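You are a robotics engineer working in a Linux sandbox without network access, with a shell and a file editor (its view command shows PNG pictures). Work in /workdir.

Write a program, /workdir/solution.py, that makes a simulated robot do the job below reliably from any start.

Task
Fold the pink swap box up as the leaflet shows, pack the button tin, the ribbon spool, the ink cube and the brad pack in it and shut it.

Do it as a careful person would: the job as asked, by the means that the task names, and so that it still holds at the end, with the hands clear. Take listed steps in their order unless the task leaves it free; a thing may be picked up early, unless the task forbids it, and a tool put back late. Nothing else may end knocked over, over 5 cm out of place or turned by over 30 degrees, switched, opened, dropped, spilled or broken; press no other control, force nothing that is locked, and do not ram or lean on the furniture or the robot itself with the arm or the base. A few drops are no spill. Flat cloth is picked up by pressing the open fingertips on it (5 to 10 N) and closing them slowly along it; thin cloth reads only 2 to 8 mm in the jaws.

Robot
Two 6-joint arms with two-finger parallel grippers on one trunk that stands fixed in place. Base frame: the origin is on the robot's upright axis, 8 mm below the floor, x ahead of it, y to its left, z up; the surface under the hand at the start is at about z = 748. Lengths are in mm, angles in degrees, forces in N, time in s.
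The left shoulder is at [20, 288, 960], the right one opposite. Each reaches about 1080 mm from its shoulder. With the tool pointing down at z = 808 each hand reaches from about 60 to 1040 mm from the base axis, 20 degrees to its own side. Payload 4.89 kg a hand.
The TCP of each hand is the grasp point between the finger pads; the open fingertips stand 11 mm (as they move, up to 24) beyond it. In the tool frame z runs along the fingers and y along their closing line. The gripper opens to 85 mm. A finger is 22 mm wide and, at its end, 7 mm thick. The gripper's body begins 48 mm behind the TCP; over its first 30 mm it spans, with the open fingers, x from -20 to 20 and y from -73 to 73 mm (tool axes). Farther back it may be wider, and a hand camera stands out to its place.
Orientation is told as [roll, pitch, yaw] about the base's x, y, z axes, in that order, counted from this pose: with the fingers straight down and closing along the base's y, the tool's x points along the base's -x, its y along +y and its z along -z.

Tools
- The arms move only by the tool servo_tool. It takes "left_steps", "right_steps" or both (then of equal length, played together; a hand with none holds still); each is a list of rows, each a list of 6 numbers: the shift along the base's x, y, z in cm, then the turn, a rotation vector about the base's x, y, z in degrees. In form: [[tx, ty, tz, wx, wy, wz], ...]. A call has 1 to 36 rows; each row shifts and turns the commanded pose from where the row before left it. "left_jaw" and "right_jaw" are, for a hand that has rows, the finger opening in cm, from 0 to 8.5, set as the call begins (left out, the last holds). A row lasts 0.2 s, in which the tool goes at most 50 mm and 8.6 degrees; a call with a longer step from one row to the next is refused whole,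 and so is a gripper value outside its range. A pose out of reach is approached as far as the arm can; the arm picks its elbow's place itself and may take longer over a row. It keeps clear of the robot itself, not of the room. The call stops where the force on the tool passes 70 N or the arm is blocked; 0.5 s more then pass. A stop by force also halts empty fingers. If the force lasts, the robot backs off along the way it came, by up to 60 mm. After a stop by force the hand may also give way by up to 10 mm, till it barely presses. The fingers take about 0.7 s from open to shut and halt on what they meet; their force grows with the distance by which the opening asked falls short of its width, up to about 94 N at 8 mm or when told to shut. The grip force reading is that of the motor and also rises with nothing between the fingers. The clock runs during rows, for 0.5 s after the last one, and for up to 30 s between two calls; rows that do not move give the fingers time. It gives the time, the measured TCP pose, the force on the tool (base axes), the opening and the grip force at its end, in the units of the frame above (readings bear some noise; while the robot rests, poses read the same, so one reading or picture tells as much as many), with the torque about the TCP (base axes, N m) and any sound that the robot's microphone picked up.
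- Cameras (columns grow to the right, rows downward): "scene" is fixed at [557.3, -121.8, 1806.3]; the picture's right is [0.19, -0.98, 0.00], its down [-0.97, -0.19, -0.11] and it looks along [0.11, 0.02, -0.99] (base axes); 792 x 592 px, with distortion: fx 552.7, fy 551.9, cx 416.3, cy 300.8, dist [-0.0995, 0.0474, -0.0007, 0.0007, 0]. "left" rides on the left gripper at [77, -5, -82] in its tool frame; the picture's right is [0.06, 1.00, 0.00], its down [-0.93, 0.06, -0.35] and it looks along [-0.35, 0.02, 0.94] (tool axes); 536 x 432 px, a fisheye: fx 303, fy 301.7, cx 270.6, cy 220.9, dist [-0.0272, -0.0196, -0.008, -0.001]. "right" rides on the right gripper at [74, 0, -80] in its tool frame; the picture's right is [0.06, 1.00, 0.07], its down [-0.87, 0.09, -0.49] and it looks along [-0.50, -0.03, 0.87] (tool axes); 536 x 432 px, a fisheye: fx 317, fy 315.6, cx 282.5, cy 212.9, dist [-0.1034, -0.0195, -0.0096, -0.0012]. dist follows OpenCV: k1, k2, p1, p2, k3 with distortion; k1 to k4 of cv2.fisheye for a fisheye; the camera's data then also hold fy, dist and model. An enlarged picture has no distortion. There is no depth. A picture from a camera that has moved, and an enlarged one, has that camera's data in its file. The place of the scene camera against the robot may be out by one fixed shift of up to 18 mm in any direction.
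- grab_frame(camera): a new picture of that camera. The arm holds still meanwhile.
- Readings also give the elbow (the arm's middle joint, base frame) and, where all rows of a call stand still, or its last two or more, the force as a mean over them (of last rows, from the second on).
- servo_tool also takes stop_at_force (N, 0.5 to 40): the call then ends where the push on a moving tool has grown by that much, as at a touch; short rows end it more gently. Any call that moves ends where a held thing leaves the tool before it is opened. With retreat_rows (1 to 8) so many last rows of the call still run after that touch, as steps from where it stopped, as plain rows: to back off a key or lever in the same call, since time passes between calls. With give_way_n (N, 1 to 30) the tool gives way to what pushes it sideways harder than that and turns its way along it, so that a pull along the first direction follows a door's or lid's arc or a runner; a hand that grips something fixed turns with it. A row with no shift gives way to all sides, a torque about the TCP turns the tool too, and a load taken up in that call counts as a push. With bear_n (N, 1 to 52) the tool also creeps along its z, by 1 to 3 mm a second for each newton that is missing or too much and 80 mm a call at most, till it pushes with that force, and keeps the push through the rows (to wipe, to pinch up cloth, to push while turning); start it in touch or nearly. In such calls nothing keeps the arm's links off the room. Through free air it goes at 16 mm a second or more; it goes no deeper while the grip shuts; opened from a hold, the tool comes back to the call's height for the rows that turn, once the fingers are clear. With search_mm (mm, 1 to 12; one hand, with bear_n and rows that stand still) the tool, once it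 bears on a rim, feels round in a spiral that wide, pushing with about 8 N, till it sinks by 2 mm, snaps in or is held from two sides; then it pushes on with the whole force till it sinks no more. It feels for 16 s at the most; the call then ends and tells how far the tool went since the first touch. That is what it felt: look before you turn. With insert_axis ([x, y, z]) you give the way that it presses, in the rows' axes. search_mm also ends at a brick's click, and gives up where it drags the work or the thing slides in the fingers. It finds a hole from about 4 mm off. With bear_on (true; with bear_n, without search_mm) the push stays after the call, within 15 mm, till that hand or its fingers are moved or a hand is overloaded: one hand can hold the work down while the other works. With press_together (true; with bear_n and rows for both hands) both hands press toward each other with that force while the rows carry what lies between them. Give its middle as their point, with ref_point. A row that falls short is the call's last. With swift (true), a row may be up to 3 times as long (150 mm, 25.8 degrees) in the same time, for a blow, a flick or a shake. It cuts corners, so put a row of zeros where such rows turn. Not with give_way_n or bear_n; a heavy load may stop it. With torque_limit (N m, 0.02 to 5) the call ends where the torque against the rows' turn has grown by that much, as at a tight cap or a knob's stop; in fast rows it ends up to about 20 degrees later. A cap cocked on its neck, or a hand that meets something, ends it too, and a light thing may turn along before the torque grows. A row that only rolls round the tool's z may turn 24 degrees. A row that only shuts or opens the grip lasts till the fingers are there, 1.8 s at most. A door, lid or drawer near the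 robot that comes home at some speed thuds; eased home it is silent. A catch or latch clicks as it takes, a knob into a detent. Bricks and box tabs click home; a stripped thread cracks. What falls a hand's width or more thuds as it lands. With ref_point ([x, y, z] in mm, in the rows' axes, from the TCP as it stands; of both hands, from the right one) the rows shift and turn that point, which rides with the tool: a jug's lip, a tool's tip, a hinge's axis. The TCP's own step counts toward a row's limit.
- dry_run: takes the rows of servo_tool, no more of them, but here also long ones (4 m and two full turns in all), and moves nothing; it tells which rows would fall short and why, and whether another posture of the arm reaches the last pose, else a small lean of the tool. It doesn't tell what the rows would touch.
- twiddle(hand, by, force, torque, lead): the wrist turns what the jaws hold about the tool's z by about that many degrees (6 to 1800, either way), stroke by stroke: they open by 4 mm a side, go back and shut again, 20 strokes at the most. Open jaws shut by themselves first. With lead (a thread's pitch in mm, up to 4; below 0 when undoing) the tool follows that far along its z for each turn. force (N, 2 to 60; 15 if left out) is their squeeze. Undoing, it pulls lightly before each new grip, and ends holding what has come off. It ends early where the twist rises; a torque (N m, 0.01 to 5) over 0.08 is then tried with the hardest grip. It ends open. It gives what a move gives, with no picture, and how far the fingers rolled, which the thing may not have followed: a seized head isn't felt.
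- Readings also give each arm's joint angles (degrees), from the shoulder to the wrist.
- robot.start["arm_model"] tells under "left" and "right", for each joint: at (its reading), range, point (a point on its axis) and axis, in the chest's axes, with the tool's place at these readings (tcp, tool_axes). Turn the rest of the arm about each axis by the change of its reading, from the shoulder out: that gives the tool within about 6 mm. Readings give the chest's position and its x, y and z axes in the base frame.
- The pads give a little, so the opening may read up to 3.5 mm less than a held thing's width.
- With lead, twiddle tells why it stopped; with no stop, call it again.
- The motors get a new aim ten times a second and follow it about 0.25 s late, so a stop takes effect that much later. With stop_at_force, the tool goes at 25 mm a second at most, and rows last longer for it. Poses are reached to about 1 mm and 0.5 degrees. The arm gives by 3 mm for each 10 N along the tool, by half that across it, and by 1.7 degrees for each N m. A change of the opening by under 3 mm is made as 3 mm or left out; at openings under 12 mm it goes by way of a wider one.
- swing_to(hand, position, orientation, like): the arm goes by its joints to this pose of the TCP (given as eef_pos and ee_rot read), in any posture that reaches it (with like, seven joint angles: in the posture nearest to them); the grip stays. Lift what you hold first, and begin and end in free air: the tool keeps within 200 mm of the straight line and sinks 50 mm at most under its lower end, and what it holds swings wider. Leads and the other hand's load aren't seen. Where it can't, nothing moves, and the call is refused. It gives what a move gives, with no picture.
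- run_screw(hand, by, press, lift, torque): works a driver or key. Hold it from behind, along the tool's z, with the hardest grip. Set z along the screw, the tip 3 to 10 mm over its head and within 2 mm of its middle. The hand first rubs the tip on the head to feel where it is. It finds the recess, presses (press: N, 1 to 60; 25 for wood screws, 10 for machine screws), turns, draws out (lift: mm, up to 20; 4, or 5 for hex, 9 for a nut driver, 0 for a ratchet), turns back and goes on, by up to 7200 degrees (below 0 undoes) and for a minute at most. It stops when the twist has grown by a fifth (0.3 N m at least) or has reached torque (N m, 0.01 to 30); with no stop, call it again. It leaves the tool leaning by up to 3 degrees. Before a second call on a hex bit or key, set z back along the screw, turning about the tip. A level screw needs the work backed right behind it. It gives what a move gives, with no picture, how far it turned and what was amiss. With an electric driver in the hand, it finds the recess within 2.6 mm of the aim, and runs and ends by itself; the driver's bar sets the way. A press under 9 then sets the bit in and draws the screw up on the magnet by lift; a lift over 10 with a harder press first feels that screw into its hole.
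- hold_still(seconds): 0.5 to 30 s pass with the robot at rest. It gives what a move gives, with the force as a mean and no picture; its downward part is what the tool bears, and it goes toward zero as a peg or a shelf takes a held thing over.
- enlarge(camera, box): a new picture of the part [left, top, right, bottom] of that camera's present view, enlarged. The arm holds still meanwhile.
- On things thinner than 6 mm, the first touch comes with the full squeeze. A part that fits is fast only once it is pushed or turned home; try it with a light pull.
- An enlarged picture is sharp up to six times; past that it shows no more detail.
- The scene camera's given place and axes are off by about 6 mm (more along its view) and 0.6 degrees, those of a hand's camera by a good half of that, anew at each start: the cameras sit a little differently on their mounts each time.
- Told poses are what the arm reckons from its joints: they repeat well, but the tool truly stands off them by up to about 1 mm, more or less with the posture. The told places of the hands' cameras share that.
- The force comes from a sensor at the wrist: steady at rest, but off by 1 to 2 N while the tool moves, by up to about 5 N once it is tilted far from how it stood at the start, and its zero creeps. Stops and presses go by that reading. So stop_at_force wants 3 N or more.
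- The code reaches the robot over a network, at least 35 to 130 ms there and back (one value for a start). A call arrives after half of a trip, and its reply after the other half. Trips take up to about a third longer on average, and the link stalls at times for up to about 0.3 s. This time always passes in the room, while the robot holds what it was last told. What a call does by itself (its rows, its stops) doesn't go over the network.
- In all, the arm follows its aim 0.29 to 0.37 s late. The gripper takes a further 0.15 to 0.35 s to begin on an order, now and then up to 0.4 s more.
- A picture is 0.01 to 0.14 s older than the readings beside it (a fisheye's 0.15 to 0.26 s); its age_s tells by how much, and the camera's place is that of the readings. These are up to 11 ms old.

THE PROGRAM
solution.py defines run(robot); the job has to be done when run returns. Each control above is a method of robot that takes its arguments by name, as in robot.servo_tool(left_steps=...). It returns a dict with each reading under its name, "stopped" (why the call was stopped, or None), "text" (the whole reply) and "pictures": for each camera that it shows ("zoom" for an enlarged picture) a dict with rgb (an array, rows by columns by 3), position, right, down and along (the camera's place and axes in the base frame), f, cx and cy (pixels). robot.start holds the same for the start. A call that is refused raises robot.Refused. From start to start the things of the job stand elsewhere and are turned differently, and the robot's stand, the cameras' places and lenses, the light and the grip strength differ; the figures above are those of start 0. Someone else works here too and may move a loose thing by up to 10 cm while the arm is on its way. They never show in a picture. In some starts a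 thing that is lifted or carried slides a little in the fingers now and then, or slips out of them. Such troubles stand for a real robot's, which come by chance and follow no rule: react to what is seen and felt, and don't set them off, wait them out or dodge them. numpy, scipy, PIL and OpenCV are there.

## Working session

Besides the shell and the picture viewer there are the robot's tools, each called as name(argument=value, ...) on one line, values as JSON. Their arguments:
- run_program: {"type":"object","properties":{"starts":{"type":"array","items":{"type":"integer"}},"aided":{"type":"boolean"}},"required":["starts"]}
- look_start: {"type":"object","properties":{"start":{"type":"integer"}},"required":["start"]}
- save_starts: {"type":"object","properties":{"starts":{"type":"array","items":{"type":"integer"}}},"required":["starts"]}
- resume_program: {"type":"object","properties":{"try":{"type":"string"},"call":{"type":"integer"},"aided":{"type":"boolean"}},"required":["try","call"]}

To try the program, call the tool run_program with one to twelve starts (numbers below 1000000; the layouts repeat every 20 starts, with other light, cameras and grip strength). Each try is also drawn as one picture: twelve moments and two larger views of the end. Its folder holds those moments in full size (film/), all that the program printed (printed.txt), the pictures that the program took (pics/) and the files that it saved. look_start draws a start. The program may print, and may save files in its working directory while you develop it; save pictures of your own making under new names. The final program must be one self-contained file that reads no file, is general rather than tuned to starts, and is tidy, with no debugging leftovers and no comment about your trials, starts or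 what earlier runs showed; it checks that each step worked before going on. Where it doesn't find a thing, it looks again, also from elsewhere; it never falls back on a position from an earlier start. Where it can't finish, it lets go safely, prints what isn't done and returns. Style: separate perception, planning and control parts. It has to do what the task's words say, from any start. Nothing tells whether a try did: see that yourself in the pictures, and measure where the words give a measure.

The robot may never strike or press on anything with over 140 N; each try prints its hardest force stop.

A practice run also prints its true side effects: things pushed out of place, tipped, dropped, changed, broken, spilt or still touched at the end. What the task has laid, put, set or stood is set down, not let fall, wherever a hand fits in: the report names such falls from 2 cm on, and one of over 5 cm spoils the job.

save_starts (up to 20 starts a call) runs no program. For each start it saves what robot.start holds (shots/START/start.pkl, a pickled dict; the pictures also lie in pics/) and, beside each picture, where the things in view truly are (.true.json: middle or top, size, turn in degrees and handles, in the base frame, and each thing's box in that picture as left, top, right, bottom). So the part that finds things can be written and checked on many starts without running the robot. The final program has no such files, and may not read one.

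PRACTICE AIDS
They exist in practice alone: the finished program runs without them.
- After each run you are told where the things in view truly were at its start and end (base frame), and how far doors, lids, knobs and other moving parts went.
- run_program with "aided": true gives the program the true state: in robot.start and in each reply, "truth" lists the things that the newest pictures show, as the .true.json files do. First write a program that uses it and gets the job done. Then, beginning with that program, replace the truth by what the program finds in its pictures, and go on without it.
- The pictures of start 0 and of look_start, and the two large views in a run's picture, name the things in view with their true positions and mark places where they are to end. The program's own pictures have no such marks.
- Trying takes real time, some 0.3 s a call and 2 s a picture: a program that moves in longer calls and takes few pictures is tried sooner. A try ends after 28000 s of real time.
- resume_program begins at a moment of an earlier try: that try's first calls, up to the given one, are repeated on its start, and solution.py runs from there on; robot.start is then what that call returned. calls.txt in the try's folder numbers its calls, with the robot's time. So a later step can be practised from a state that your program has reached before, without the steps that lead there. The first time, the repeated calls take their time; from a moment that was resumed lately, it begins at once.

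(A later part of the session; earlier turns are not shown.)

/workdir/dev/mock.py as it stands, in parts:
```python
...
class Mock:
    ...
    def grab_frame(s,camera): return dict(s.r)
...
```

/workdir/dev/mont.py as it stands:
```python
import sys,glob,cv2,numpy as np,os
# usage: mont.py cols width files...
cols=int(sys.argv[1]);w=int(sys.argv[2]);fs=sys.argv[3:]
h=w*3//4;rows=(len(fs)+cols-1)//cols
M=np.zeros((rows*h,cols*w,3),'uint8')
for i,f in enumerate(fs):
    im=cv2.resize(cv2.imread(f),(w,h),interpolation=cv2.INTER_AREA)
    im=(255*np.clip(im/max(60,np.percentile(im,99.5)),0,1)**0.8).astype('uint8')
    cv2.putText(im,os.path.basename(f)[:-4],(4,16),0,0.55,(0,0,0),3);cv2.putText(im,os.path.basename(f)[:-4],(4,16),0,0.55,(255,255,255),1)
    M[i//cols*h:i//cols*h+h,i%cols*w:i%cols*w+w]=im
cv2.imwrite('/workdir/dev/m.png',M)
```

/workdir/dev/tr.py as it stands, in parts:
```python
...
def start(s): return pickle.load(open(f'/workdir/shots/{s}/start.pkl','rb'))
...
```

View /workdir/dev/m.png

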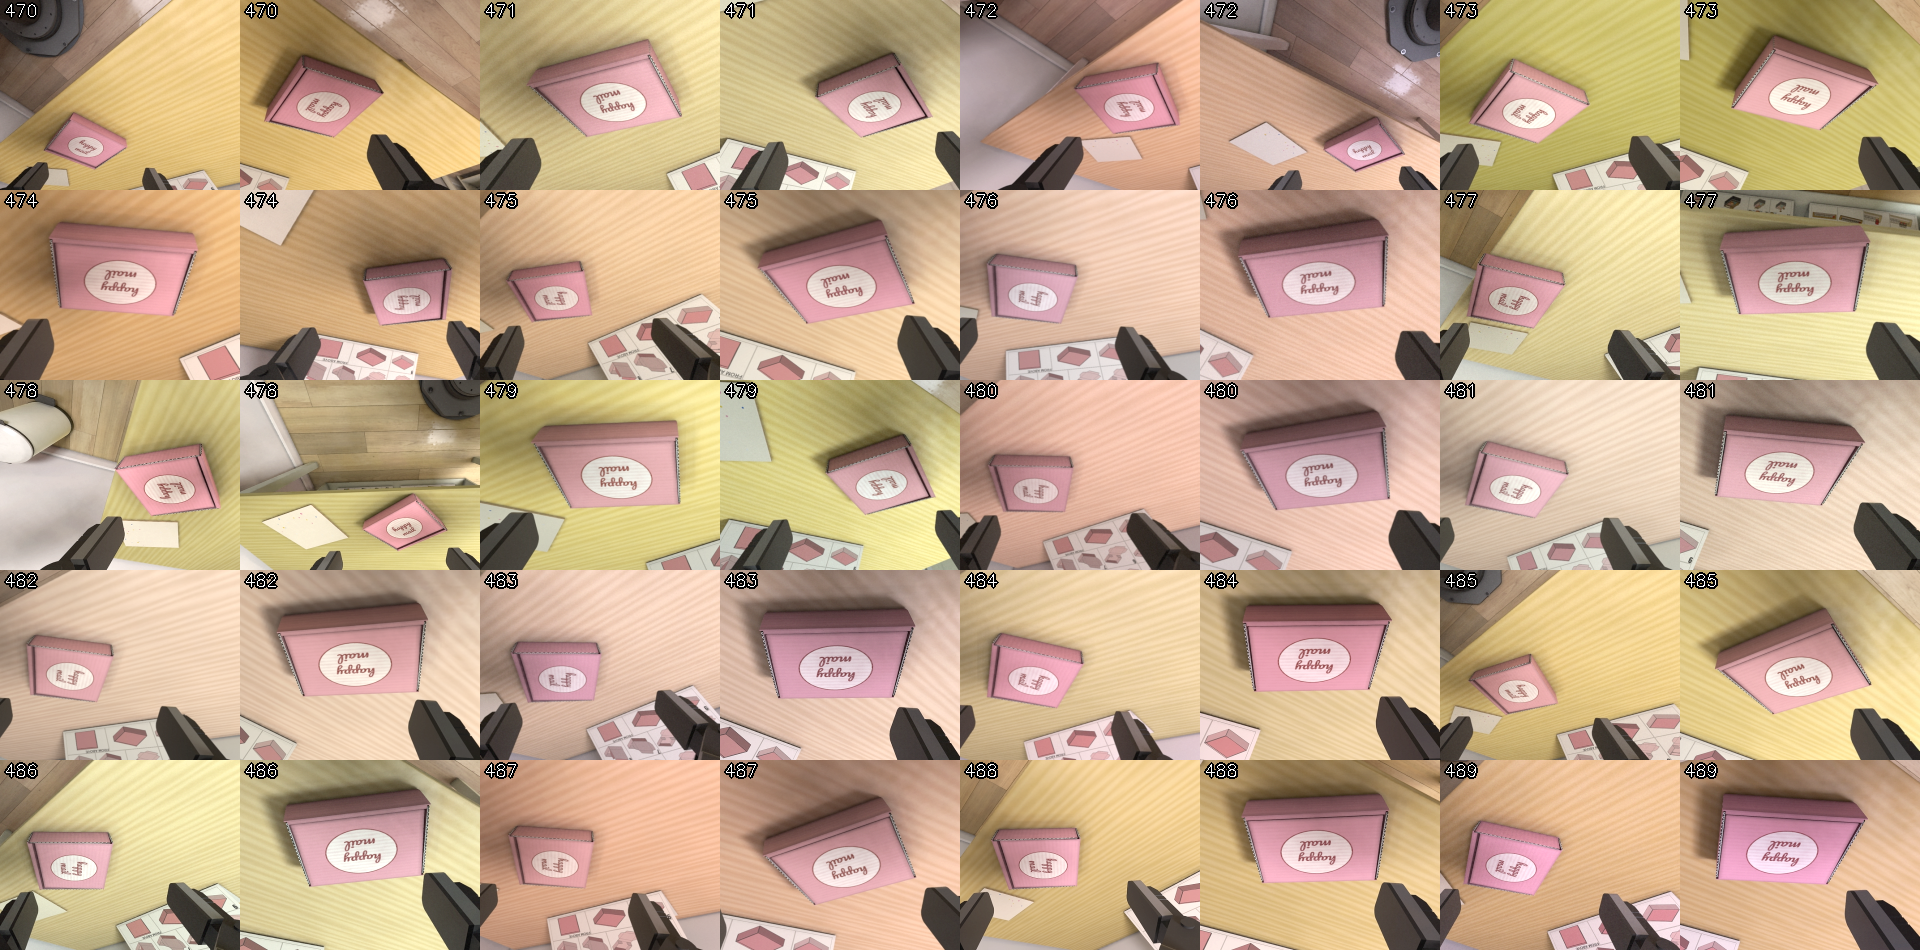

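```bash
cd /workdir && python3 - <<'E'
import glob,itertools,os,collections
for d in sorted(glob.glob('runs/12[78]_start*')):
    L=[l.split() for l in open(d+'/calls.txt')]
    k={'servo_tool':'','enlarge':'e','grab_frame':'G','hold_still':'H'}
    s=[]
    for n,g in itertools.groupby(L,key=lambda l:l[3]):
        c=len(list(g)); s.append(str(c) if n=='servo_tool' else k.get(n,n)*c)
    print(d[-3:],' '.join(s).replace('eee','E').replace('GGG','T').replace('GG','g').replace(' ',''))
E
grep -n "def grab" -A32 solution.py
```

```text
470 1E4E1G1G1G1E1g9H3E1g6E1g12H3E1g3H3E1g3H3E1g3H3E1g4H3E1g3H3E1g4H3E1g11H3E1g16E1g6E1g10H3E1g12H3ee10H1H1ee11H1H1ee4ee7H5E2G37g5G2G21g5G2G27g5G2G15g5G1E1g17H1E
471 1E5E1G1G1G1E1g11H3E1g10H3E1g3H3E1g4H3E1g3H3E1g3H3E1g3H3E1g3H3E1g11H3E1g16E1g8H3E1g10H3ee10H1H1ee10H1H1ee2ee6H5E2G19g5G2G7g5G2G9g5G2G23g5G1E1g17H1E
472 1E5E1G1G1G1E1g9H3E1g10H3E1g4H3E1g4H3E1g3H3E1g3H3E1g3H3E1g4H3E1g11H3E1g16E1g6E1g10H3E1g10H3ee10H1H1ee10H1H1ee2ee7H5E2G21g5G2G15g5G2G17g5G2G23g5G1E1g17H1E
473 1E6E1G1G1G1E1g11H3E1g10H3E1g3H3E1g3H3E1g3H3E1g4H3E1g3H3E1g3H3E1g6E1g13H3E1g16E1g6E1g8H3E1g9H3ee10H1H1ee10H1H1ee2ee7H5E2G35g5G2G19g5G2G27g5G2G23g5G1E1g17H1E
474 1E4E1G1G1G1E1g11H3E1g11H3E1g3H3E1g3H3E1g4H3E1g3H3E1g3H3E1g4H3E1g6E1g10H3E1g17E1g6E1g8H3E1g10H3ee10H1H1ee11H1H1ee2ee7H5E2G31g5G2G17g5G2G17g5G2G25g5G1E1g17H1E
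475 1E4E1G1G1G1E1g10H3E1g10H3E1g4H3E1g4H3E1g4H3E1g3H3E1g3H3E1g4H3E1g10H3E1g16E1g11H3E1g11H3ee10H1H1ee10H1H1ee2ee7H5E2G21g5G2G23g5G2G19g5G2G17g5G1E1g17H1E
476 1E6E1G1G1G1E1g11H3E1g11H3E1g4H3E1g4H3E1g3H3E1g3H3E1g3H3E1g4H3E1g6E1g11H3E1g17E1g6E1g11H3E1g13H3ee10H1H1ee10H1H1ee2ee7H5E2G15g5G2G21g5G2G17g5G2G11g5G1E1g17H1E
477 1E4E1G1G1G1E1g15H3E1g6E1g12H3E1g4H3E1g4H3E1g3H3E1g4H3E1g4H3E1g4H3E1g12H3E1g6E1g17E1g10H3E1g11H3ee10H1H1ee10H1H1ee2ee7H5E2G23g5G2G27g5G2G15g5G2G7g5G1E1g17H1E
478 1E5E1G1G1G1E1g12H3E1g6E1g11H3E1g4H3E1g4H3E1g3H3E1g4H3E1g3H3E1g4H3E1g11H3E1g18E1g12H3E1g12H3ee10H1H1ee10H1H1ee2ee6H5E2G21g5G2G21g5G2G23g5G2G13g5G1E1g17H1E
479 1E4E1G1G1G1E1g9H3E1g11H3E1g4H3E1g4H3E1g3H3E1g3H3E1g3H3E1g4H3E1g10H3E1g16E1g6E1g8H3E1g9H3ee10H1H1ee10H1H1ee2ee7H5E2G15g5G2G17g5G2G21g5G2G25g5G1E1g17H1E
480 1E4E1G1G1G1E1g12H3E1g10H3E1g4H3E1g4H3E1g4H3E1g4H3E1g3H3E1g4H3E1g12H3E1g17E1g9H3E1g10H3ee10H1H1ee10H1H1ee2ee7H5E2G13g5G2G13g5G2G27g5G2G19g5G1E1g17H1E
481 1E4E1G1G1T1E1g11H3E1g9H3E1g3H3E1g4H3E1g3H3E1g3H3E1g3H3E1g4H3E1g11H3E1g16E1g11H3E1g9H3ee10H1H1ee10H1H1ee2ee6H5E2G16g4E1G2G11g5G2G21g5G2G17g5G2G6E1G2G7g5G1E1g17H1E
482 1E4E1G1G1G1E1g11H3E1g9H3E1g3H3E1g4H3E1g3H3E1g4H3E1g4H3E1g3H3E1g11H3E1g18E1g9H3E1g10H3ee10H1H1ee10H1H1ee2ee7H5E2G15g5G2G23g5G2G27g5G2G19g5G1E1g17H1E
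483 1E4E1G1G1T1E1g11H3E1g6E1g10H3E1g4H3E1g4H3E1g3H3E1g3H3E1g3H3E1g4H3E1g11H3E1g16E1g6E1g9H3E1g11H3ee10H1H1ee10H1H1ee2ee7H5E2G27g5G2G33g5G2G23g5G2G25g5G1E1g17H1E
484 1E4E1G1G1G1E1g11H3E1g10H3E1g4H3E1g4H3E1g3H3E1g4H3E1g4H3E1g4H3E1g10H3E1g16E1g10H3E1g10H3ee10H1H1ee10H1H1ee2ee7H5E2G35g5G2G29g5G2G19g5G2G9g5G1E1g17H1E
485 1E5E1G1G1G1E1g11H3E1g10H3E1g3H3E1g3H3E1g3H3E1g3H3E1g3H3E1g4H3E1g6E1g11H3E1g17E1g9H3E1g10H3ee10H1H1ee10H1H1ee2ee6H5E2G22g4E1G2G21g5G2G27g5G2G25g5G2G28g5G1E1g17H1E
486 1E4E1G1G1G1E1g10H3E1g6E1g11H3E1g3H3E1g3H3E1g4H3E1g3H3E1g3H3E1g4H3E1g11H3E1g16E1g6E1g7H3E1g11H3ee10H1H1ee10H1H1ee3ee6H5E2G25g5G2G11g5G2G21g5G2G23g5G1E1g17H1E
487 1E4E1G1G1G1E1g10H3E1g11H3E1g3H3E1g4H3E1g4H3E1g4H3E1g3H3E1g4H3E1g9H3E1g18E1g9H3E1g10H3ee10H1H1ee10H1H1ee2ee7H5E2G31g5G2G23g5G2G34E1G2G13g5G2G15g5G1E1g17H1E
488 1E4E1G1G1G1E1g12H3E1g6E1g12H3E1g3H3E1g4H3E1g4H3E1g3H3E1g3H3E1g4H3E1g12H3E1g16E1g6E1g10H3E1g10H3ee10H1H1ee10H1H1ee2ee7H5E2G39g5G2G19g5G2G9g5G2G15g5G1E1g17H1E
489 1E4E1G1G1G1E1g11H3E1g6E1g12H3E1g4H3E1g4H3E1g3H3E1g3H3E1g3H3E1g3H3E1g10H3E1g16E1g6E1g8H3E1g11H3ee16E1g10H3ee10H1H1ee10H1H1ee2ee6H5E2G27g5G2G13g5G2G23g5G2G23g5G1E1g17H1E
1888:    def grab(self, camera, points=None):
1889-        """A new picture, enlarged round the points if any are given and they are in sight."""
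1890-        if points is not None:
1891-            first = self.first[camera]
1892-            if camera in HANDS:
1893-                points = carry(self.first_poses[camera] @ inverse(self.rig.pose(camera)), points)
1894-            pixels = np.clip(first.project(points), 0, first.clear.shape[::-1]).astype(int)
1895-            if np.ptp(pixels, axis=0).min() > 60:
1896-                box = [*pixels.min(axis=0).tolist(), *pixels.max(axis=0).tolist()]
1897-                return self.view(camera, self.rig.robot.enlarge(camera=camera, box=box)["pictures"]["zoom"])
1898-        return self.view(camera, self.rig.robot.grab_frame(camera=camera)["pictures"][camera])
1899-
1900-    def learn_colours(self, box, views):
1901-        """Learn how the flat box and the table round it look in each camera."""
1902-        card, grid = box.points(), level_grid(box.place[:3], 400, 15).reshape(-1, 3)
1903-        table = grid[np.abs(outside(hull(card), grid) - 30) < 20]
1904-        for camera, colours in self.colours.items():
1905-            own = [view for view in views if view.camera == camera]
1906-            for index, points in enumerate((card, table)):
1907-                samples = np.vstack([view.sample(view.chroma, points)[view.shows(points)] for view in own])
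1908-                if len(samples) > 50:
1909-                    colours[index] = np.median(samples, axis=0)
1910-            for view in own:
1911-                view.tell_pink(*colours)
1912-
1913-
1914-# ======================================================================================
1915-# The job
1916-# ======================================================================================
1917-
1918-WORK_AREA = 650.0, 0.0, 745.0
1919-TRIES = 6
1920-STANDOFFS = 190.0, 250.0, 310.0
```

```bash
cd /workdir && for s in 481 485; do echo == $s; ls runs/128_start$s/pics/*.png | xargs -n1 basename | tail -52 | head -22 | tr '\n' ' '; echo; done; grep -n "def set_down" -B32 -A24 solution.py; grep -n "def withdraw" -A28 solution.py
```

```text
== 481
241_zoom.png 242_zoom.png 243_zoom.png 246_left.png 247_right.png 262_zoom.png 263_zoom.png 279_zoom.png 280_zoom.png 296_zoom.png 297_zoom.png 301_zoom.png 302_zoom.png 316_zoom.png 317_zoom.png 318_zoom.png 321_right.png 339_left.png 340_right.png 345_zoom.png 346_zoom.png 347_zoom.png 
== 485
230_zoom.png 231_zoom.png 232_zoom.png 234_left.png 235_right.png 251_zoom.png 252_zoom.png 253_zoom.png 256_left.png 257_right.png 273_zoom.png 274_zoom.png 290_zoom.png 291_zoom.png 307_zoom.png 308_zoom.png 312_zoom.png 313_zoom.png 327_zoom.png 328_zoom.png 329_zoom.png 332_right.png 
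1812-        except Blocked:
1813-            return True
1814-        return False
1815-
1816-    def holding(self, hand, force=8.0):
1817-        return self.now[hand + "_grasp_force"] > force
1818-
1819-    def bite(self, hand, gap):
1820-        """The jaws make no small changes, so they come to a gap from a wider one."""
1821-        self.jaws(hand, self.gap(hand) + 4, 1)
1822-        self.jaws(hand, gap, 3)
1823-
1824-    def grip(self, hand, width):
1825-        """Feel for the thing's true width, then squeeze no harder than is needed; a pack would crush."""
1826-        for gap in np.arange(1.08 * width, 0.85 * width, -0.6):
1827-            self.bite(hand, gap)
1828-            if self.holding(hand, 0.8):
1829-                break
1830-        else:
1831-            raise Blocked("the fingers closed on nothing")
1832-        for gap in self.gap(hand) - np.arange(2.7, 10.0, 1.4):
1833-            self.bite(hand, gap)
1834-            if self.holding(hand, 11.0):
1835-                break
1836-        if not self.holding(hand):
1837-            raise Blocked("the fingers get no hold")
1838-
1839-    def retrace(self, hand, way):
1840-        """Go back along the part of a way that the hand has come."""
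1841-        reached = np.linalg.norm((np.array(way) - self.aims[hand])[:, :3, 3], axis=1).argmin()
1842-        self.move({hand: way[reached::-1]})
1843-
1844:    def set_down(self, hand, pose):
1845-        """Lower what the hand holds till it stands, let go and draw the fingers off it."""
1846-        if not self.holding(hand):
1847-            raise Blocked("the thing slipped out of the fingers")
1848-        self.move({hand: [above(pose, 14)]}, stride=20.0)
1849-        self.lower(hand, above(pose, -5), 4.0)
1850-        self.jaws(hand, self.gap(hand) + 8, 3)
1851-        self.move({hand: [behind(pose, 20), behind(pose, 65)]})
1852-
1853-    def strive(self, hand, poses, gap):
1854-        """Go through some poses as nearly as the arm reaches; a row that falls short ends its call."""
1855-        for pose in poses:
1856-            for _ in range(5):
1857-                with contextlib.suppress(OutOfReach):
1858-                    self.move({hand: [pose]}, {hand: gap}, stride=25.0)
1859-                    break
1860-
1861-    def withdraw(self, table, hands=HANDS):
1862-        """Let go of any card, back off and rise; a hand that pins the box down goes last."""
1863-        for hand in sorted(hands, key=lambda hand: self.force(hand)[2]):
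1864-            height = self.aims[hand][2, 3] - table
1865-            if height < self.CLEAR:
1866-                gap = OPEN if height > 120 else min(self.gap(hand) + 14, OPEN)
1867-                clear = behind(self.aims[hand], 90)
1868-                with contextlib.suppress(Blocked):
1861:    def withdraw(self, table, hands=HANDS):
1862-        """Let go of any card, back off and rise; a hand that pins the box down goes last."""
1863-        for hand in sorted(hands, key=lambda hand: self.force(hand)[2]):
1864-            height = self.aims[hand][2, 3] - table
1865-            if height < self.CLEAR:
1866-                gap = OPEN if height > 120 else min(self.gap(hand) + 14, OPEN)
1867-                clear = behind(self.aims[hand], 90)
1868-                with contextlib.suppress(Blocked):
1869-                    self.jaws(hand, gap, 3)
1870-                    self.strive(hand, [clear, above(clear, max(table + self.CLEAR - clear[2, 3], 0))], gap)
1871-
1872-
1873-class Eyes:
1874-    """Takes pictures, and keeps what has been learnt of each camera's mount and colour cast."""
1875-
1876-    def __init__(self, rig):
1877-        self.rig, pictures = rig, rig.now["pictures"]
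1878-        self.mounts = {camera: np.zeros(6) for camera in pictures}
1879-        self.colours = {camera: np.array([(0.3, 0.05), (0.0, -0.2)], np.float32) for camera in pictures}
1880-        self.first = {camera: self.view(camera, picture) for camera, picture in pictures.items()}
1881-        self.first_poses = {hand: rig.pose(hand) for hand in HANDS}
1882-
1883-    def view(self, camera, picture):
1884-        view = View(camera, picture, self.rig.balls(), self.mounts)
1885-        view.tell_pink(*self.colours[camera])
1886-        return view
1887-
1888-    def grab(self, camera, points=None):
1889-        """A new picture, enlarged round the points if any are given and they are in sight."""
```

```bash
cd /workdir && f() { ls runs/128_start$1/pics/*.png | awk -F/ -v a=$2 '{split($NF,x,"_"); if (x[1]+0>=a) print}' | head -$3; }; python3 dev/mont.py 4 480 $(f 481 321 8) $(f 485 332 8); sed -n '336,350p' runs/128_start481/calls.txt; echo; sed -n '352,366p' runs/128_start485/calls.txt; sed -n 1690,1815p solution.py
```

```text
336 618.0 s servo_tool
337 619.5 s servo_tool
338 620.8 s servo_tool
339 622.5 s servo_tool
340 623.8 s servo_tool
341 625.2 s servo_tool
342 626.8 s servo_tool
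343 628.4 s servo_tool
344 629.9 s servo_tool
345 631.6 s servo_tool
346 633.1 s servo_tool
347 634.8 s servo_tool
348 635.9 s servo_tool
349 637.6 s servo_tool
350 638.7 s servo_tool

352 626.2 s servo_tool
353 627.5 s servo_tool
354 629.0 s servo_tool
355 629.0 s grab_frame
356 631.2 s servo_tool
357 632.7 s servo_tool
358 632.8 s grab_frame
359 635.6 s servo_tool
360 637.5 s servo_tool
361 638.8 s servo_tool
362 640.4 s servo_tool
363 641.5 s servo_tool
364 643.1 s servo_tool
365 644.2 s servo_tool
366 645.9 s servo_tool
            self.note(self.robot.servo_tool(**rows, **jaws, **options))
            stopped, short = self.now["stopped"], "out of reach" in self.now["text"]
            if stopped or short:
                return self.recover(stopped, {hand: track[done:] for hand, track in tracks.items()})
            self.aims.update({hand: poses[-1] for hand, poses in part.items()})
            done += self.ROWS

    def recover(self, stopped, tracks):
        """A call also ends when a panel slips off the fingers; then the rest of it is still run."""
        rest = {hand: [self.aims[hand]] for hand in HANDS}
        for hand in HANDS:
            load = self.force(hand) * (np.linalg.norm(self.force(hand)) > 8)
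            self.aims[hand] = shift(*(-self.GIVE * load)) @ self.pose(hand)
            if f"{hand} hand out of reach" in self.now["text"]:
                self.arms[hand].shun(self.aims[hand])
        if "left the tool" not in self.now["text"]:
            raise Blocked(stopped) if stopped else OutOfReach("a pose was out of reach")
        row = re.search(r"stopped in row (\d+)", self.now["text"])
        for hand, track in tracks.items():
            rest[hand] = track[min(int(row[1]) if row else self.ROWS, len(track)) - 1:]
        self.move(rest)

    def move(self, paths, jaws=None, stride=45.0, swing=8.0, **options):
        """Lead each hand through its poses, by at most stride mm and swing degrees a row."""
        tracks = {}
        for hand, path in paths.items():
            tracks[hand] = []
            for start, end in zip([self.aims[hand], *path], path):
                move, spin = difference(start, end)
                count = int(max(np.linalg.norm(move) / stride, np.linalg.norm(spin) / swing)) + 1
                for k in np.arange(1, count + 1) / count:
                    pose = turn(spin, k) @ start
                    pose[:3, 3] = start[:3, 3] + k * move
                    tracks[hand].append(pose)
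        self.play(tracks, jaws, **options)

    def travel(self, goals, jaws=None, swift=True):
        """Go through free air, then take the measured poses as the commanded ones."""
        stride, swing = (70.0, 16.0) if swift else (40.0, 7.0)
        tracks = {}
        for hand, goal in goals.items():
            way = [self.aims[hand]] + self.arms[hand].glide(self.aims[hand], goal, 12)
            longest = np.linalg.norm(list(map(difference, way, way[1:])), axis=-1).max(axis=0)
            count = int(12 * (longest / (stride, swing)).max()) + 1
            tracks[hand] = self.arms[hand].glide(self.aims[hand], goal, count) + [goal]
        if len(tracks) == 2:
            _, lag = stagger(self.arms, {hand: [self.aims[hand]] + tracks[hand] for hand in HANDS})
            for hand, delay in zip(HANDS, (-lag, lag)):
                tracks[hand] = [self.aims[hand]] * delay + tracks[hand]
        self.play(tracks, jaws, **({"swift": True} if swift else {}))
        for hand in goals:
            self.aims[hand] = self.pose(hand)

    def jaws(self, hand, gap, rows=2):
        self.play({hand: [self.aims[hand]] * rows}, {hand: gap})

    def feel(self, hand, way, unloaded, push):
        """Inch along a way till the hand pushes about as hard as wanted; gives the shift made."""
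        start = self.aims[hand]
        for _ in range(2):
            missing = push - (unloaded - self.force(hand)) @ way
            if abs(missing) > 1.5:
                self.move({hand: [shift(*(way * np.clip(0.6 * missing, -2, 2))) @ self.aims[hand]] * 2})
        if (unloaded - self.force(hand)) @ way < 1.0:
            self.move({hand: [start]})
        return (self.aims[hand] - start)[:3, 3]

    def follow(self, hand, route, *names):
        """Run the named legs of a route, or all of them."""
        offset = np.zeros(3)
        for leg in (route[name] for name in names or route):
            start, unloaded = self.aims[hand], self.force(hand)
            poses = [shift(*offset) @ pose for pose in leg.poses]
            guard = {"stop_at_force": leg.limit} if leg.limit else {}
            self.move({hand: poses}, {hand: leg.gap}, leg.stride, leg.swing, **guard)
            if leg.push:
                offset += self.feel(hand, unit((poses[-1] - start)[:3, 3]), unloaded, leg.push)
            if leg.dwell:
                self.wait(leg.dwell)

    def loaded(self, pose, force):
        """The aim that pushes straight down at a pose; the arm gives twice as much along the tool."""
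        along = pose[:3, 2]
        return shift(*(-self.GIVE * force * unit(Z + along[2] * along))) @ pose

    def press(self, hand, pose, force):
        """Come down on something and bear on it by the arm's own springiness."""
        unloaded, load = self.force(hand), force
        rising = [self.loaded(pose, push) for push in (5, force / 2, force, force)]
        self.move({hand: [above(pose, 8), above(pose, 3), *rising]}, {hand: 0.0})
        for _ in range(2):
            missing = force - (self.force(hand) - unloaded)[2]
            if missing > 0.2 * force:
                load += 1.2 * min(missing, force / 2)
                self.move({hand: [self.loaded(pose, load)] * 2})
        if not 0.4 * force < (self.force(hand) - unloaded)[2] < force + 25:
            raise Blocked("the holding hand did not meet the card where it was seen")

    def brace(self, hand, force):
        """Shift the load of a hand that bears on something, till it feels this force."""
        for _ in range(2):
            missing = force - self.force(hand)
            if np.linalg.norm(missing) > 3.0:
                self.move({hand: [shift(*(-self.GIVE * missing)) @ self.aims[hand]] * 2})

    def tow(self, hand, way, force):
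        """Follow a way as much higher or lower as keeps up an upward pull; gives its true end."""
        unloaded, lift = self.force(hand), self.GIVE * force
        for pose in way + way[-1:]:
            self.move({hand: [above(pose, lift)] * 2}, stride=8.0)
            lift += self.GIVE * np.clip(force - (unloaded - self.force(hand))[2], -10, force)
        return above(way[-1], lift - self.GIVE * force)

    def relax(self, hand, force):
        """Bear on only lightly."""
        spring = (self.pose(hand) - self.aims[hand])[:3, 3]
        self.move({hand: [self.loaded(shift(*spring) @ self.aims[hand], force)]})

    def lower(self, hand, pose, force):
        """Go slowly toward a pose; tells whether a touch ended the move."""
        try:
            self.play({hand: [pose]}, stop_at_force=force)
        except Blocked:
            return True
        return False
```

View /workdir/dev/m.png

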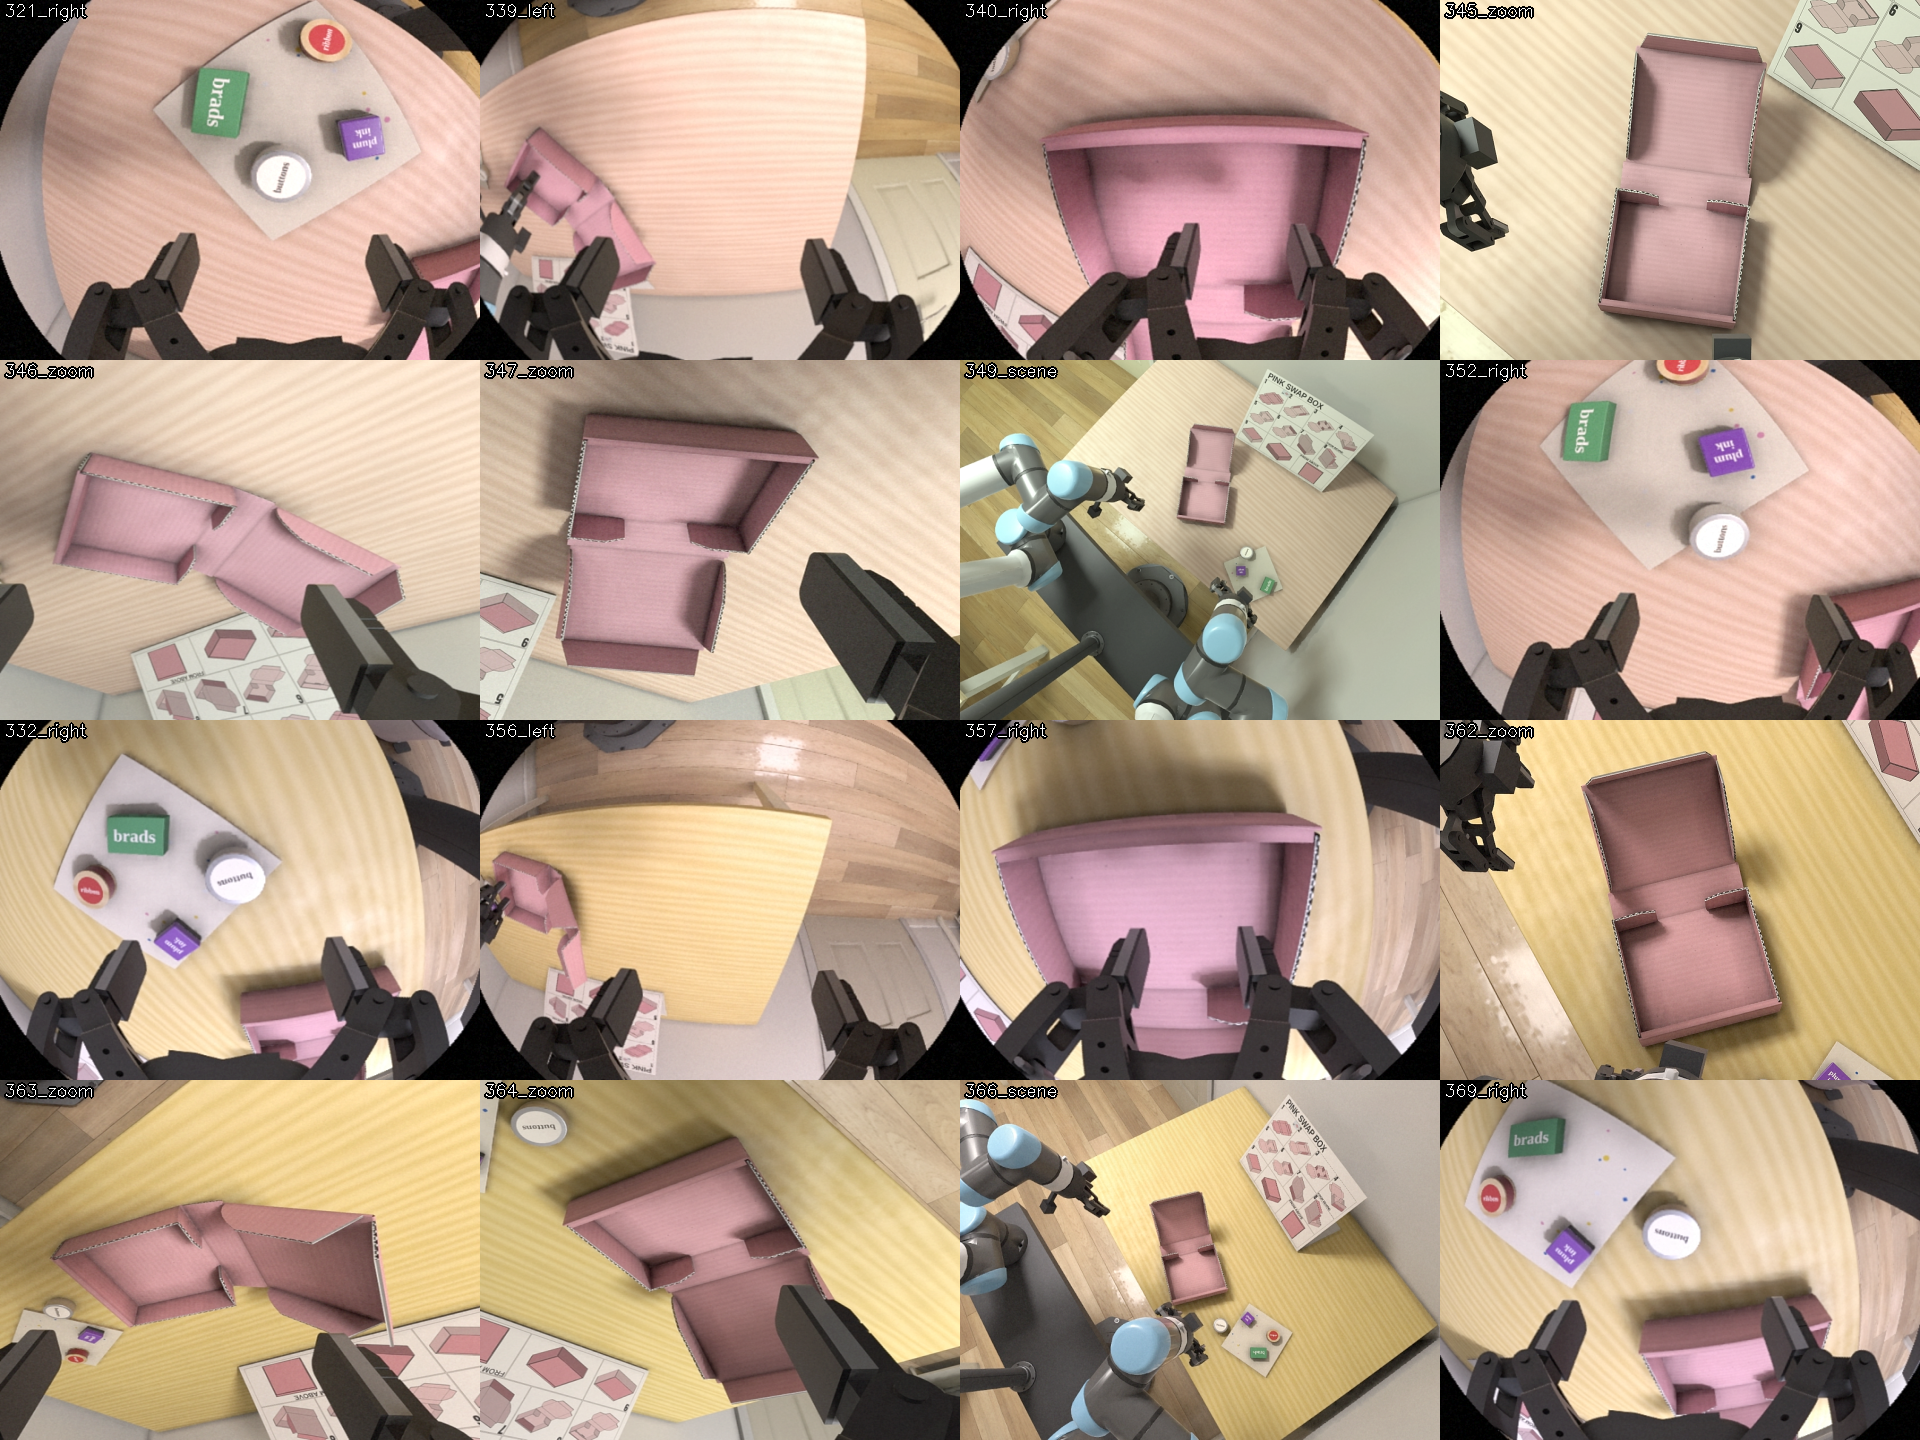

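```bash
cd /workdir && g() { ls runs/128_start$1/pics/*.png | tail -$2 | head -$3; }; g 481 18 7 | xargs -n1 basename | tr '\n' ' '; echo; g 487 22 7 | xargs -n1 basename| tr '\n' ' '; echo;  g 489 42 9 | xargs -n1 basename| tr '\n' ' '; python3 dev/mont.py 4 480 $(g 481 18 7 | sed -n '1p;5p;6p') $(g 481 10 1) $(g 487 22 7| sed -n '1p;5p;6p') $(g 487 14 1) $(g 489 42 9 | sed -n '1p;2p;3p;8p')
```

```text
434_right.png 437_right.png 445_zoom.png 446_zoom.png 447_zoom.png 449_scene.png 452_right.png 
397_right.png 400_right.png 437_zoom.png 438_zoom.png 439_zoom.png 441_scene.png 444_right.png 
286_zoom.png 287_zoom.png 306_zoom.png 307_zoom.png 308_zoom.png 310_left.png 311_right.png 327_zoom.png 328_zoom.png 
```

View /workdir/dev/m.png

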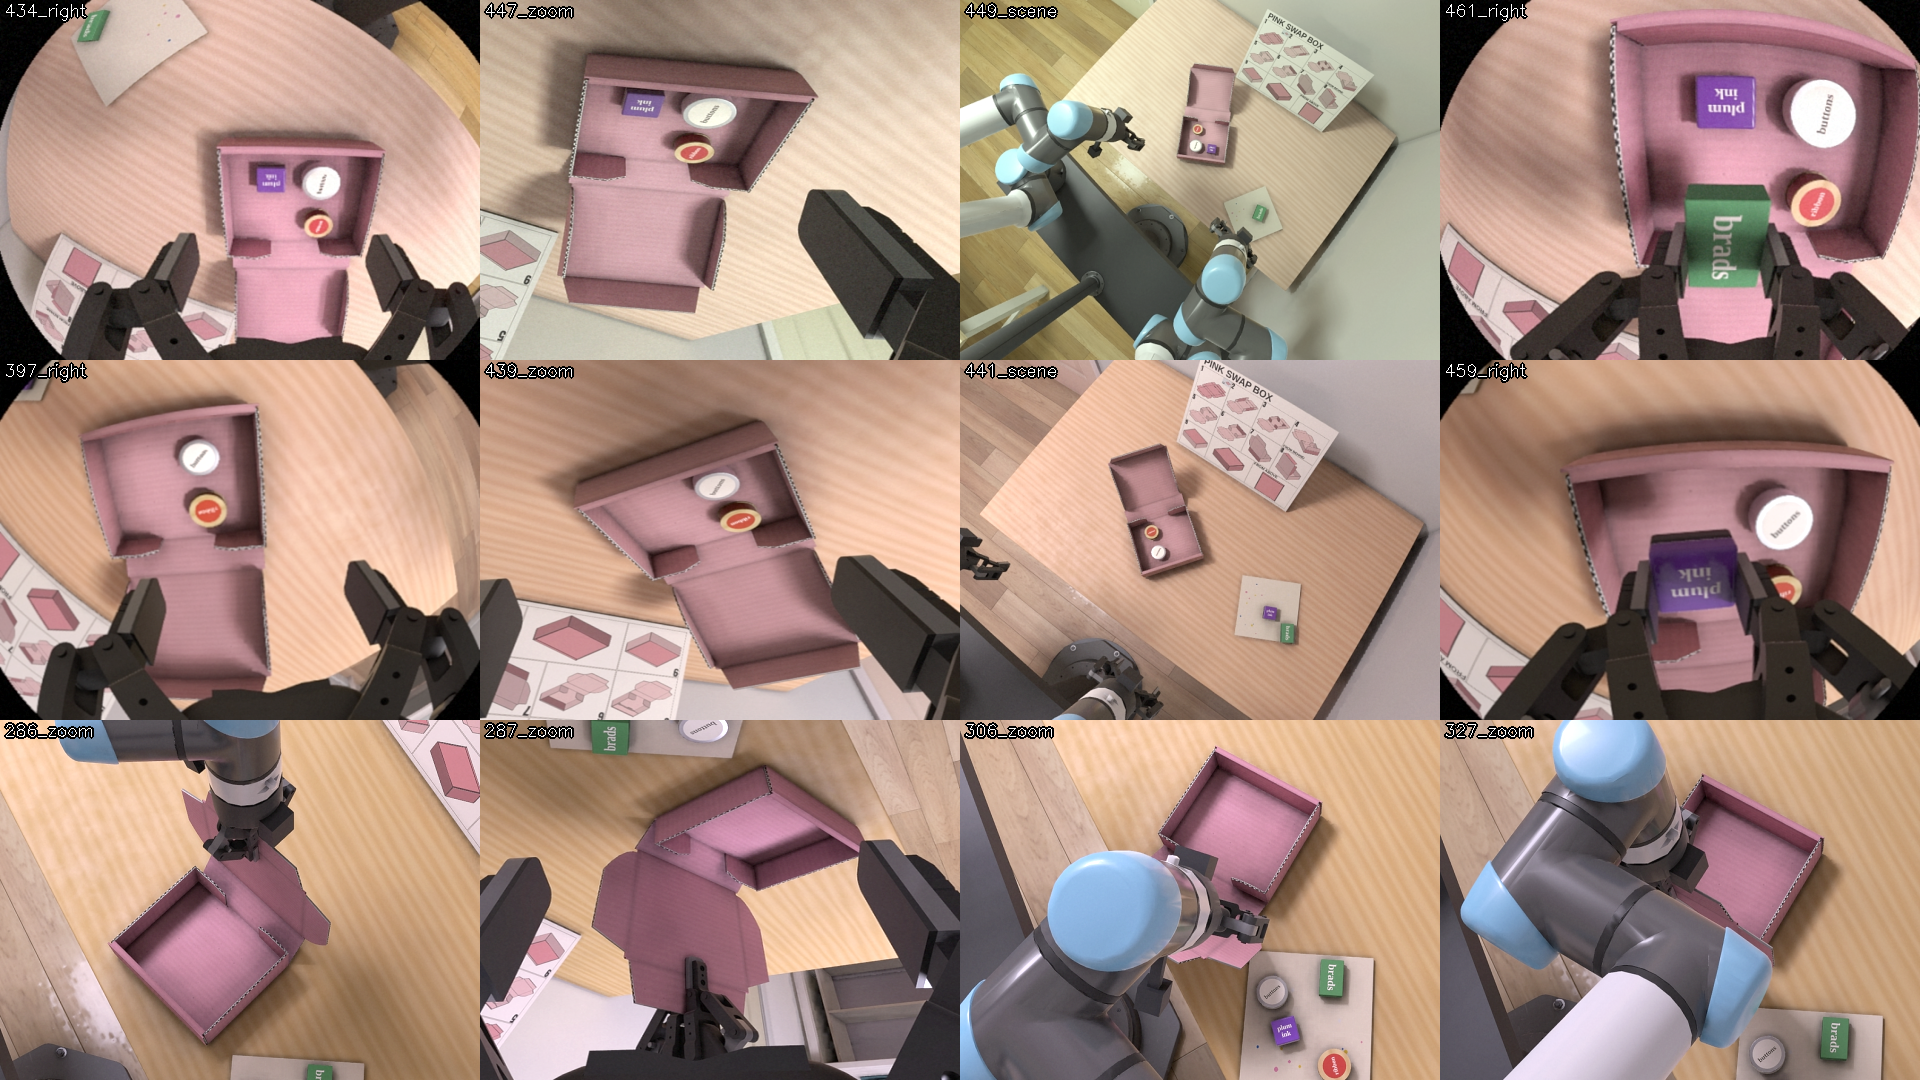

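```bash
cd /workdir && sed -n '283,307p' runs/128_start489/calls.txt; sed -n '324,342p' runs/128_start489/calls.txt; sed -n 1668,1692p solution.py
```

```text
283 528.5 s servo_tool
284 530.8 s servo_tool
285 530.8 s enlarge
286 530.9 s enlarge
287 537.0 s servo_tool
288 541.8 s servo_tool
289 543.1 s servo_tool
290 545.1 s servo_tool
291 546.1 s servo_tool
292 547.2 s servo_tool
293 548.2 s servo_tool
294 549.2 s servo_tool
295 550.2 s servo_tool
296 553.6 s servo_tool
297 559.2 s hold_still
298 561.5 s servo_tool
299 562.5 s hold_still
300 566.5 s servo_tool
301 566.7 s enlarge
302 566.8 s enlarge
303 570.8 s servo_tool
304 573.1 s servo_tool
305 574.6 s servo_tool
306 576.6 s servo_tool
307 577.6 s servo_tool
324 621.5 s servo_tool
325 624.7 s servo_tool
326 626.0 s servo_tool
327 627.9 s servo_tool
328 631.4 s servo_tool
329 635.9 s hold_still
330 638.9 s servo_tool
331 641.0 s servo_tool
332 642.1 s servo_tool
333 643.6 s servo_tool
334 645.7 s servo_tool
335 645.7 s enlarge
336 645.8 s enlarge
337 645.9 s enlarge
338 649.0 s servo_tool
339 650.5 s servo_tool
340 650.5 s grab_frame
341 653.4 s servo_tool
342 655.3 s servo_tool
        parts = [self.arms[hand].balls(self.pose(hand), self.gap(hand)) for hand in HANDS]
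        return np.vstack([centres for centres, _ in parts]), np.hstack([radii for _, radii in parts])

    def note(self, reply):
        self.now = reply
        self.heard += "".join(line for line in reply["text"].splitlines() if "heard" in line)

    def wait(self, seconds):
        self.note(self.robot.hold_still(seconds=seconds))

    def play(self, tracks, jaws=None, **options):
        """Run one row for each pose."""
        jaws = {hand + "_jaw": gap / 10 for hand, gap in (jaws or {}).items()}
        count = max(map(len, tracks.values()))
        tracks = {hand: track + track[-1:] * (count - len(track)) for hand, track in tracks.items()}
        done = 0
        while done < count:
            part = {hand: [self.aims[hand]] + track[done:done + self.ROWS]
                    for hand, track in tracks.items()}
            rows = {hand + "_steps": [[*(move / 10).tolist(), *spin.tolist()]
                                      for move, spin in map(difference, poses, poses[1:])]
                    for hand, poses in part.items()}
            self.note(self.robot.servo_tool(**rows, **jaws, **options))
            stopped, short = self.now["stopped"], "out of reach" in self.now["text"]
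            if stopped or short:
```

```bash
cd /workdir && cmp solution.py dev/solution_127.py && echo same && sed -n '245,274p' runs/128_start489/calls.txt; grep -n "def lid_release" -A14 solution.py; grep -n "def spin_leg" -A14 solution.py
```

```text
same
245 452.6 s servo_tool
246 454.8 s servo_tool
247 454.8 s enlarge
248 454.9 s enlarge
249 462.9 s servo_tool
250 465.4 s servo_tool
251 467.7 s servo_tool
252 468.7 s servo_tool
253 470.5 s servo_tool
254 471.6 s servo_tool
255 472.8 s servo_tool
256 474.6 s servo_tool
257 476.8 s servo_tool
258 478.3 s servo_tool
259 479.6 s servo_tool
260 481.1 s servo_tool
261 482.0 s servo_tool
262 483.3 s servo_tool
263 484.2 s servo_tool
264 487.3 s servo_tool
265 487.4 s enlarge
266 487.5 s enlarge
267 487.6 s enlarge
268 504.0 s servo_tool
269 504.1 s grab_frame
270 504.1 s grab_frame
271 506.5 s servo_tool
272 507.8 s servo_tool
273 509.9 s servo_tool
274 511.8 s servo_tool
1102:def lid_release(box, pose):
1103-    """Poses with their openings that ease the lid back; let go at once, it would shove the box away."""
1104-    for lean in (9, 18, 27, 36):
1105-        leaning = box.folded({name: box.folds[name] * (1 - lean / 90) for name in UPRIGHT})
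1106-        following = shift(*(leaning.hinge("flap") - box.hinge("flap"))[:3, 3]) @ pose
1107-        yield [following], 4 + 65 * sin(lean)
1108-    yield [following, above(following, 90)], OPEN
1109-
1110-
1111-def slide_routes(box, move):
1112-    """Take the box by a raised side and slide it over the table."""
1113-    for name, lean in itertools.product(SIDES, (0, 20, -20)):
1114-        if box.folds[name] > 75:
1115-            start = touch(box.hinge(name), (0, 0, 28), tilt(lean, 90) @ ACROSS)
1116-            end = shift(*move) @ start
1124:def spin_leg(box, pose, yaw, move):
1125-    """Slide the held box, then turn it about the middle of its base."""
1126-    grip = inverse(box.pose) @ pose
1127-    return Leg([box.moved(*move[:2], part).pose @ grip for part in steps(0, yaw, 7.9)], 0.0, 15.0)
1128-
1129-
1130-def wing_routes(box, name):
1131-    """Sweep a wing of the upright lid round, near its top, where that pries least at the lid's pinch."""
1132-    hinge, bend = above(box.hinge(name), 28), 169
1133-    for lean in (55, 65, 75):
1134-        facing = bearing_of(hinge) @ tilt(lean) @ ACROSS
1135-        start, *first = sweep(hinge, facing, 34, [-40, *steps(8, 72, 13)])
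1136-        back = sweep(hinge, facing, 34, steps(bend - 20, 70, 25))
1137-        yield {"near": Leg([behind(start, 90), start], 0.0),
1138-               "break": Leg(first, 0.0),
```

```bash
cd /workdir && cat > solution.py <<'E'
def run(robot):
    print(robot.start["text"])
    for camera in ("scene", "left", "right"):
        robot.grab_frame(camera=camera)
E
```

```text
(no output)
```

resume_program(try="128_start489", call=253)

```text
start 489: the program ran to its end; ended at 471 s after 3 calls; force stops 0; side effects: swap flap is still touched; picture: runs/129_start489/film.png
truly, at the start (base frame, mm): pink swap box middle [544.0, 93.0, 747.0], turned -70.0 degrees; button tin middle [441.0, -205.0, 761.0], turned 14.0 degrees; pink swap box inside top [545.0, 94.0, 748.0], turned -70.0 degrees; ribbon spool middle [474.0, -332.0, 761.0], turned 78.0 degrees; ink cube middle [434.0, -261.0, 761.0], turned -11.0 degrees; brad pack middle [524.0, -224.0, 760.0], turned -120.0 degrees; pink swap box right side middle [583.0, -17.0, 747.0], turned to 0.0 degrees (shut 90.0, open 0.0); pink swap box back wall middle [644.0, 129.0, 747.0], turned to -0.0 degrees (shut 90.0, open 0.0); pink swap box front wall middle [443.0, 57.0, 747.0], turned to -0.0 degrees (shut 90.0, open 0.0); pink swap box right back ear middle [683.0, 19.0, 747.0], turned to 0.0 degrees (shut 90.0, open 0.0); pink swap box right front ear middle [482.0, -53.0, 747.0], turned to -0.0 degrees (shut 90.0, open 0.0); pink swap box wall top middle [417.0, 47.0, 747.0], turned to -0.0 degrees (shut 90.0, open 0.0); pink swap box left side middle [505.0, 203.0, 747.0], turned to 0.0 degrees (shut 90.0, open 0.0); pink swap box inner wall middle [390.0, 38.0, 747.0],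 turned to -0.0 degrees (shut 90.0, open 0.0); pink swap box left back ear middle [605.0, 238.0, 747.0], turned to 0.0 degrees (shut 90.0, open 0.0); supplies board middle [471.0, -258.0, 748.0], turned -120.0 degrees
truly, at the end (base frame, mm): pink swap box middle [505.0, 39.0, 747.0], turned 124.0 degrees; button tin middle [441.0, -205.0, 761.0], turned 14.0 degrees; pink swap box inside top [504.0, 38.0, 748.0], turned 124.0 degrees; ribbon spool middle [474.0, -332.0, 761.0], turned 78.0 degrees; ink cube middle [434.0, -261.0, 761.0], turned -11.0 degrees; brad pack middle [524.0, -224.0, 760.0], turned -120.0 degrees; pink swap box lid flap middle [387.0, -41.0, 957.0], turned to 0.2 degrees (shut 90.0, open 0.0); pink swap box lid middle [401.0, -31.0, 862.0], turned to 27.5 degrees (shut 90.0, open 0.0); pink swap box right lid wing middle [341.0, 56.0, 865.0], turned to 0.1 degrees (shut 90.0, open 0.0); pink swap box left lid wing middle [460.0, -120.0, 865.0], turned to 0.3 degrees (shut 90.0, open 0.0); pink swap box back wall middle [425.0, -15.0, 767.0], turned to 52.3 degrees (shut 90.0, open 0.0); pink swap box right back ear middle [404.0, 47.0, 771.0], turned to 87.9 degrees (shut 90.0, open 0.0); pink swap box left back ear middle [475.0, -57.0, 771.0], turned to 88.2 degrees (shut 90.0, open 0.0); pink swap box right side middle [454.0, 114.0, 772.0], turned to 90.9 degrees (shut 90.0, open 0.0); pink swap box left side middle [556.0, -36.0, 772.0], turned to 91.3 degrees (shut 90.0, open 0.0); supplies board middle [471.0, -258.0, 748.0], turned -120.0 degrees
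truly, parts that move: pink swap box right side turns from 90 (shut) to 0 (open) degrees: 0 at the start, 0 to 159 on the way, 90.9 at the end; pink swap box back wall turns from 90 (shut) to 0 (open) degrees: -0 at the start, -0.1 to 85.7 on the way, 52.3 at the end; pink swap box front wall turns from 90 (shut) to 0 (open) degrees: -0 at the start, -0 to 90.5 on the way, 89.4 at the end; pink swap box right back ear turns from 90 (shut) to 0 (open) degrees: 0 at the start, -72.4 to 150.7 on the way, 87.9 at the end; pink swap box right front ear turns from 90 (shut) to 0 (open) degrees: -0 at the start, -72.4 to 148.4 on the way, 89.6 at the end; pink swap box wall top turns from 90 (shut) to 0 (open) degrees: -0 at the start, -0 to 98.5 on the way, 92.5 at the end; pink swap box left side turns from 90 (shut) to 0 (open) degrees: 0 at the start, 0 to 159.4 on the way, 91.3 at the end; pink swap box inner wall turns from 90 (shut) to 0 (open) degrees: -0 at the start, -0 to 113.5 on the way, 86.6 at the end
t: 470.5
left_eef_pos: [388.9, -38.4, 937.8]
left_ee_rot: [-0.1, -0.4, 124.7]
left_ft_force: [0.6, -0.1, 0.1]
left_ft_torque: [0.02, 0.12, 0.01]
left_opening: 14.0
left_grasp_force: 0.3
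left_joint angles: [40.7, 14.6, 0.0, 104.5, 118.8, 90.2, 165.4]
left_elbow: [136.9, 345.0, 1371.0]
right_eef_pos: [473.1, -257.1, 988.9]
right_ee_rot: [49.1, -14.8, 47.9]
right_ft_force: [0.5, 1.3, 0.2]
right_ft_torque: [-0.15, -0.01, 0.13]
right_opening: 84.8
right_grasp_force: 0.1
right_joint angles: [-13.8, 10.4, 0.0, 105.0, 72.6, 59.6, -80.7]
right_elbow: [136.0, -432.1, 1378.0]
left joints allow a turn about the tool's z of: [340.0, -10.0]
the right forearm leant on something, up to 5 N
chest position: [0.0, 0.2, 959.9]
chest axes: [[1.0, 0.0, 0.0], [0.0, 1.0, -0.0002], [0.0, 0.0002, 1.0]]
hardest press of base, trunk or arm so far: 51 N
stops so far: 2
```

```bash
cd /workdir && cp dev/solution_127.py solution.py && ls runs | tail -3
```

```text
128_start488
128_start489
129_start489
```

```bash
cd /workdir && cat > solution.py <<'E'
def run(robot):
    print(robot.start["text"])
    for camera in ("scene", "left", "right"):
        robot.grab_frame(camera=camera)
E
```

```text
(no output)
```

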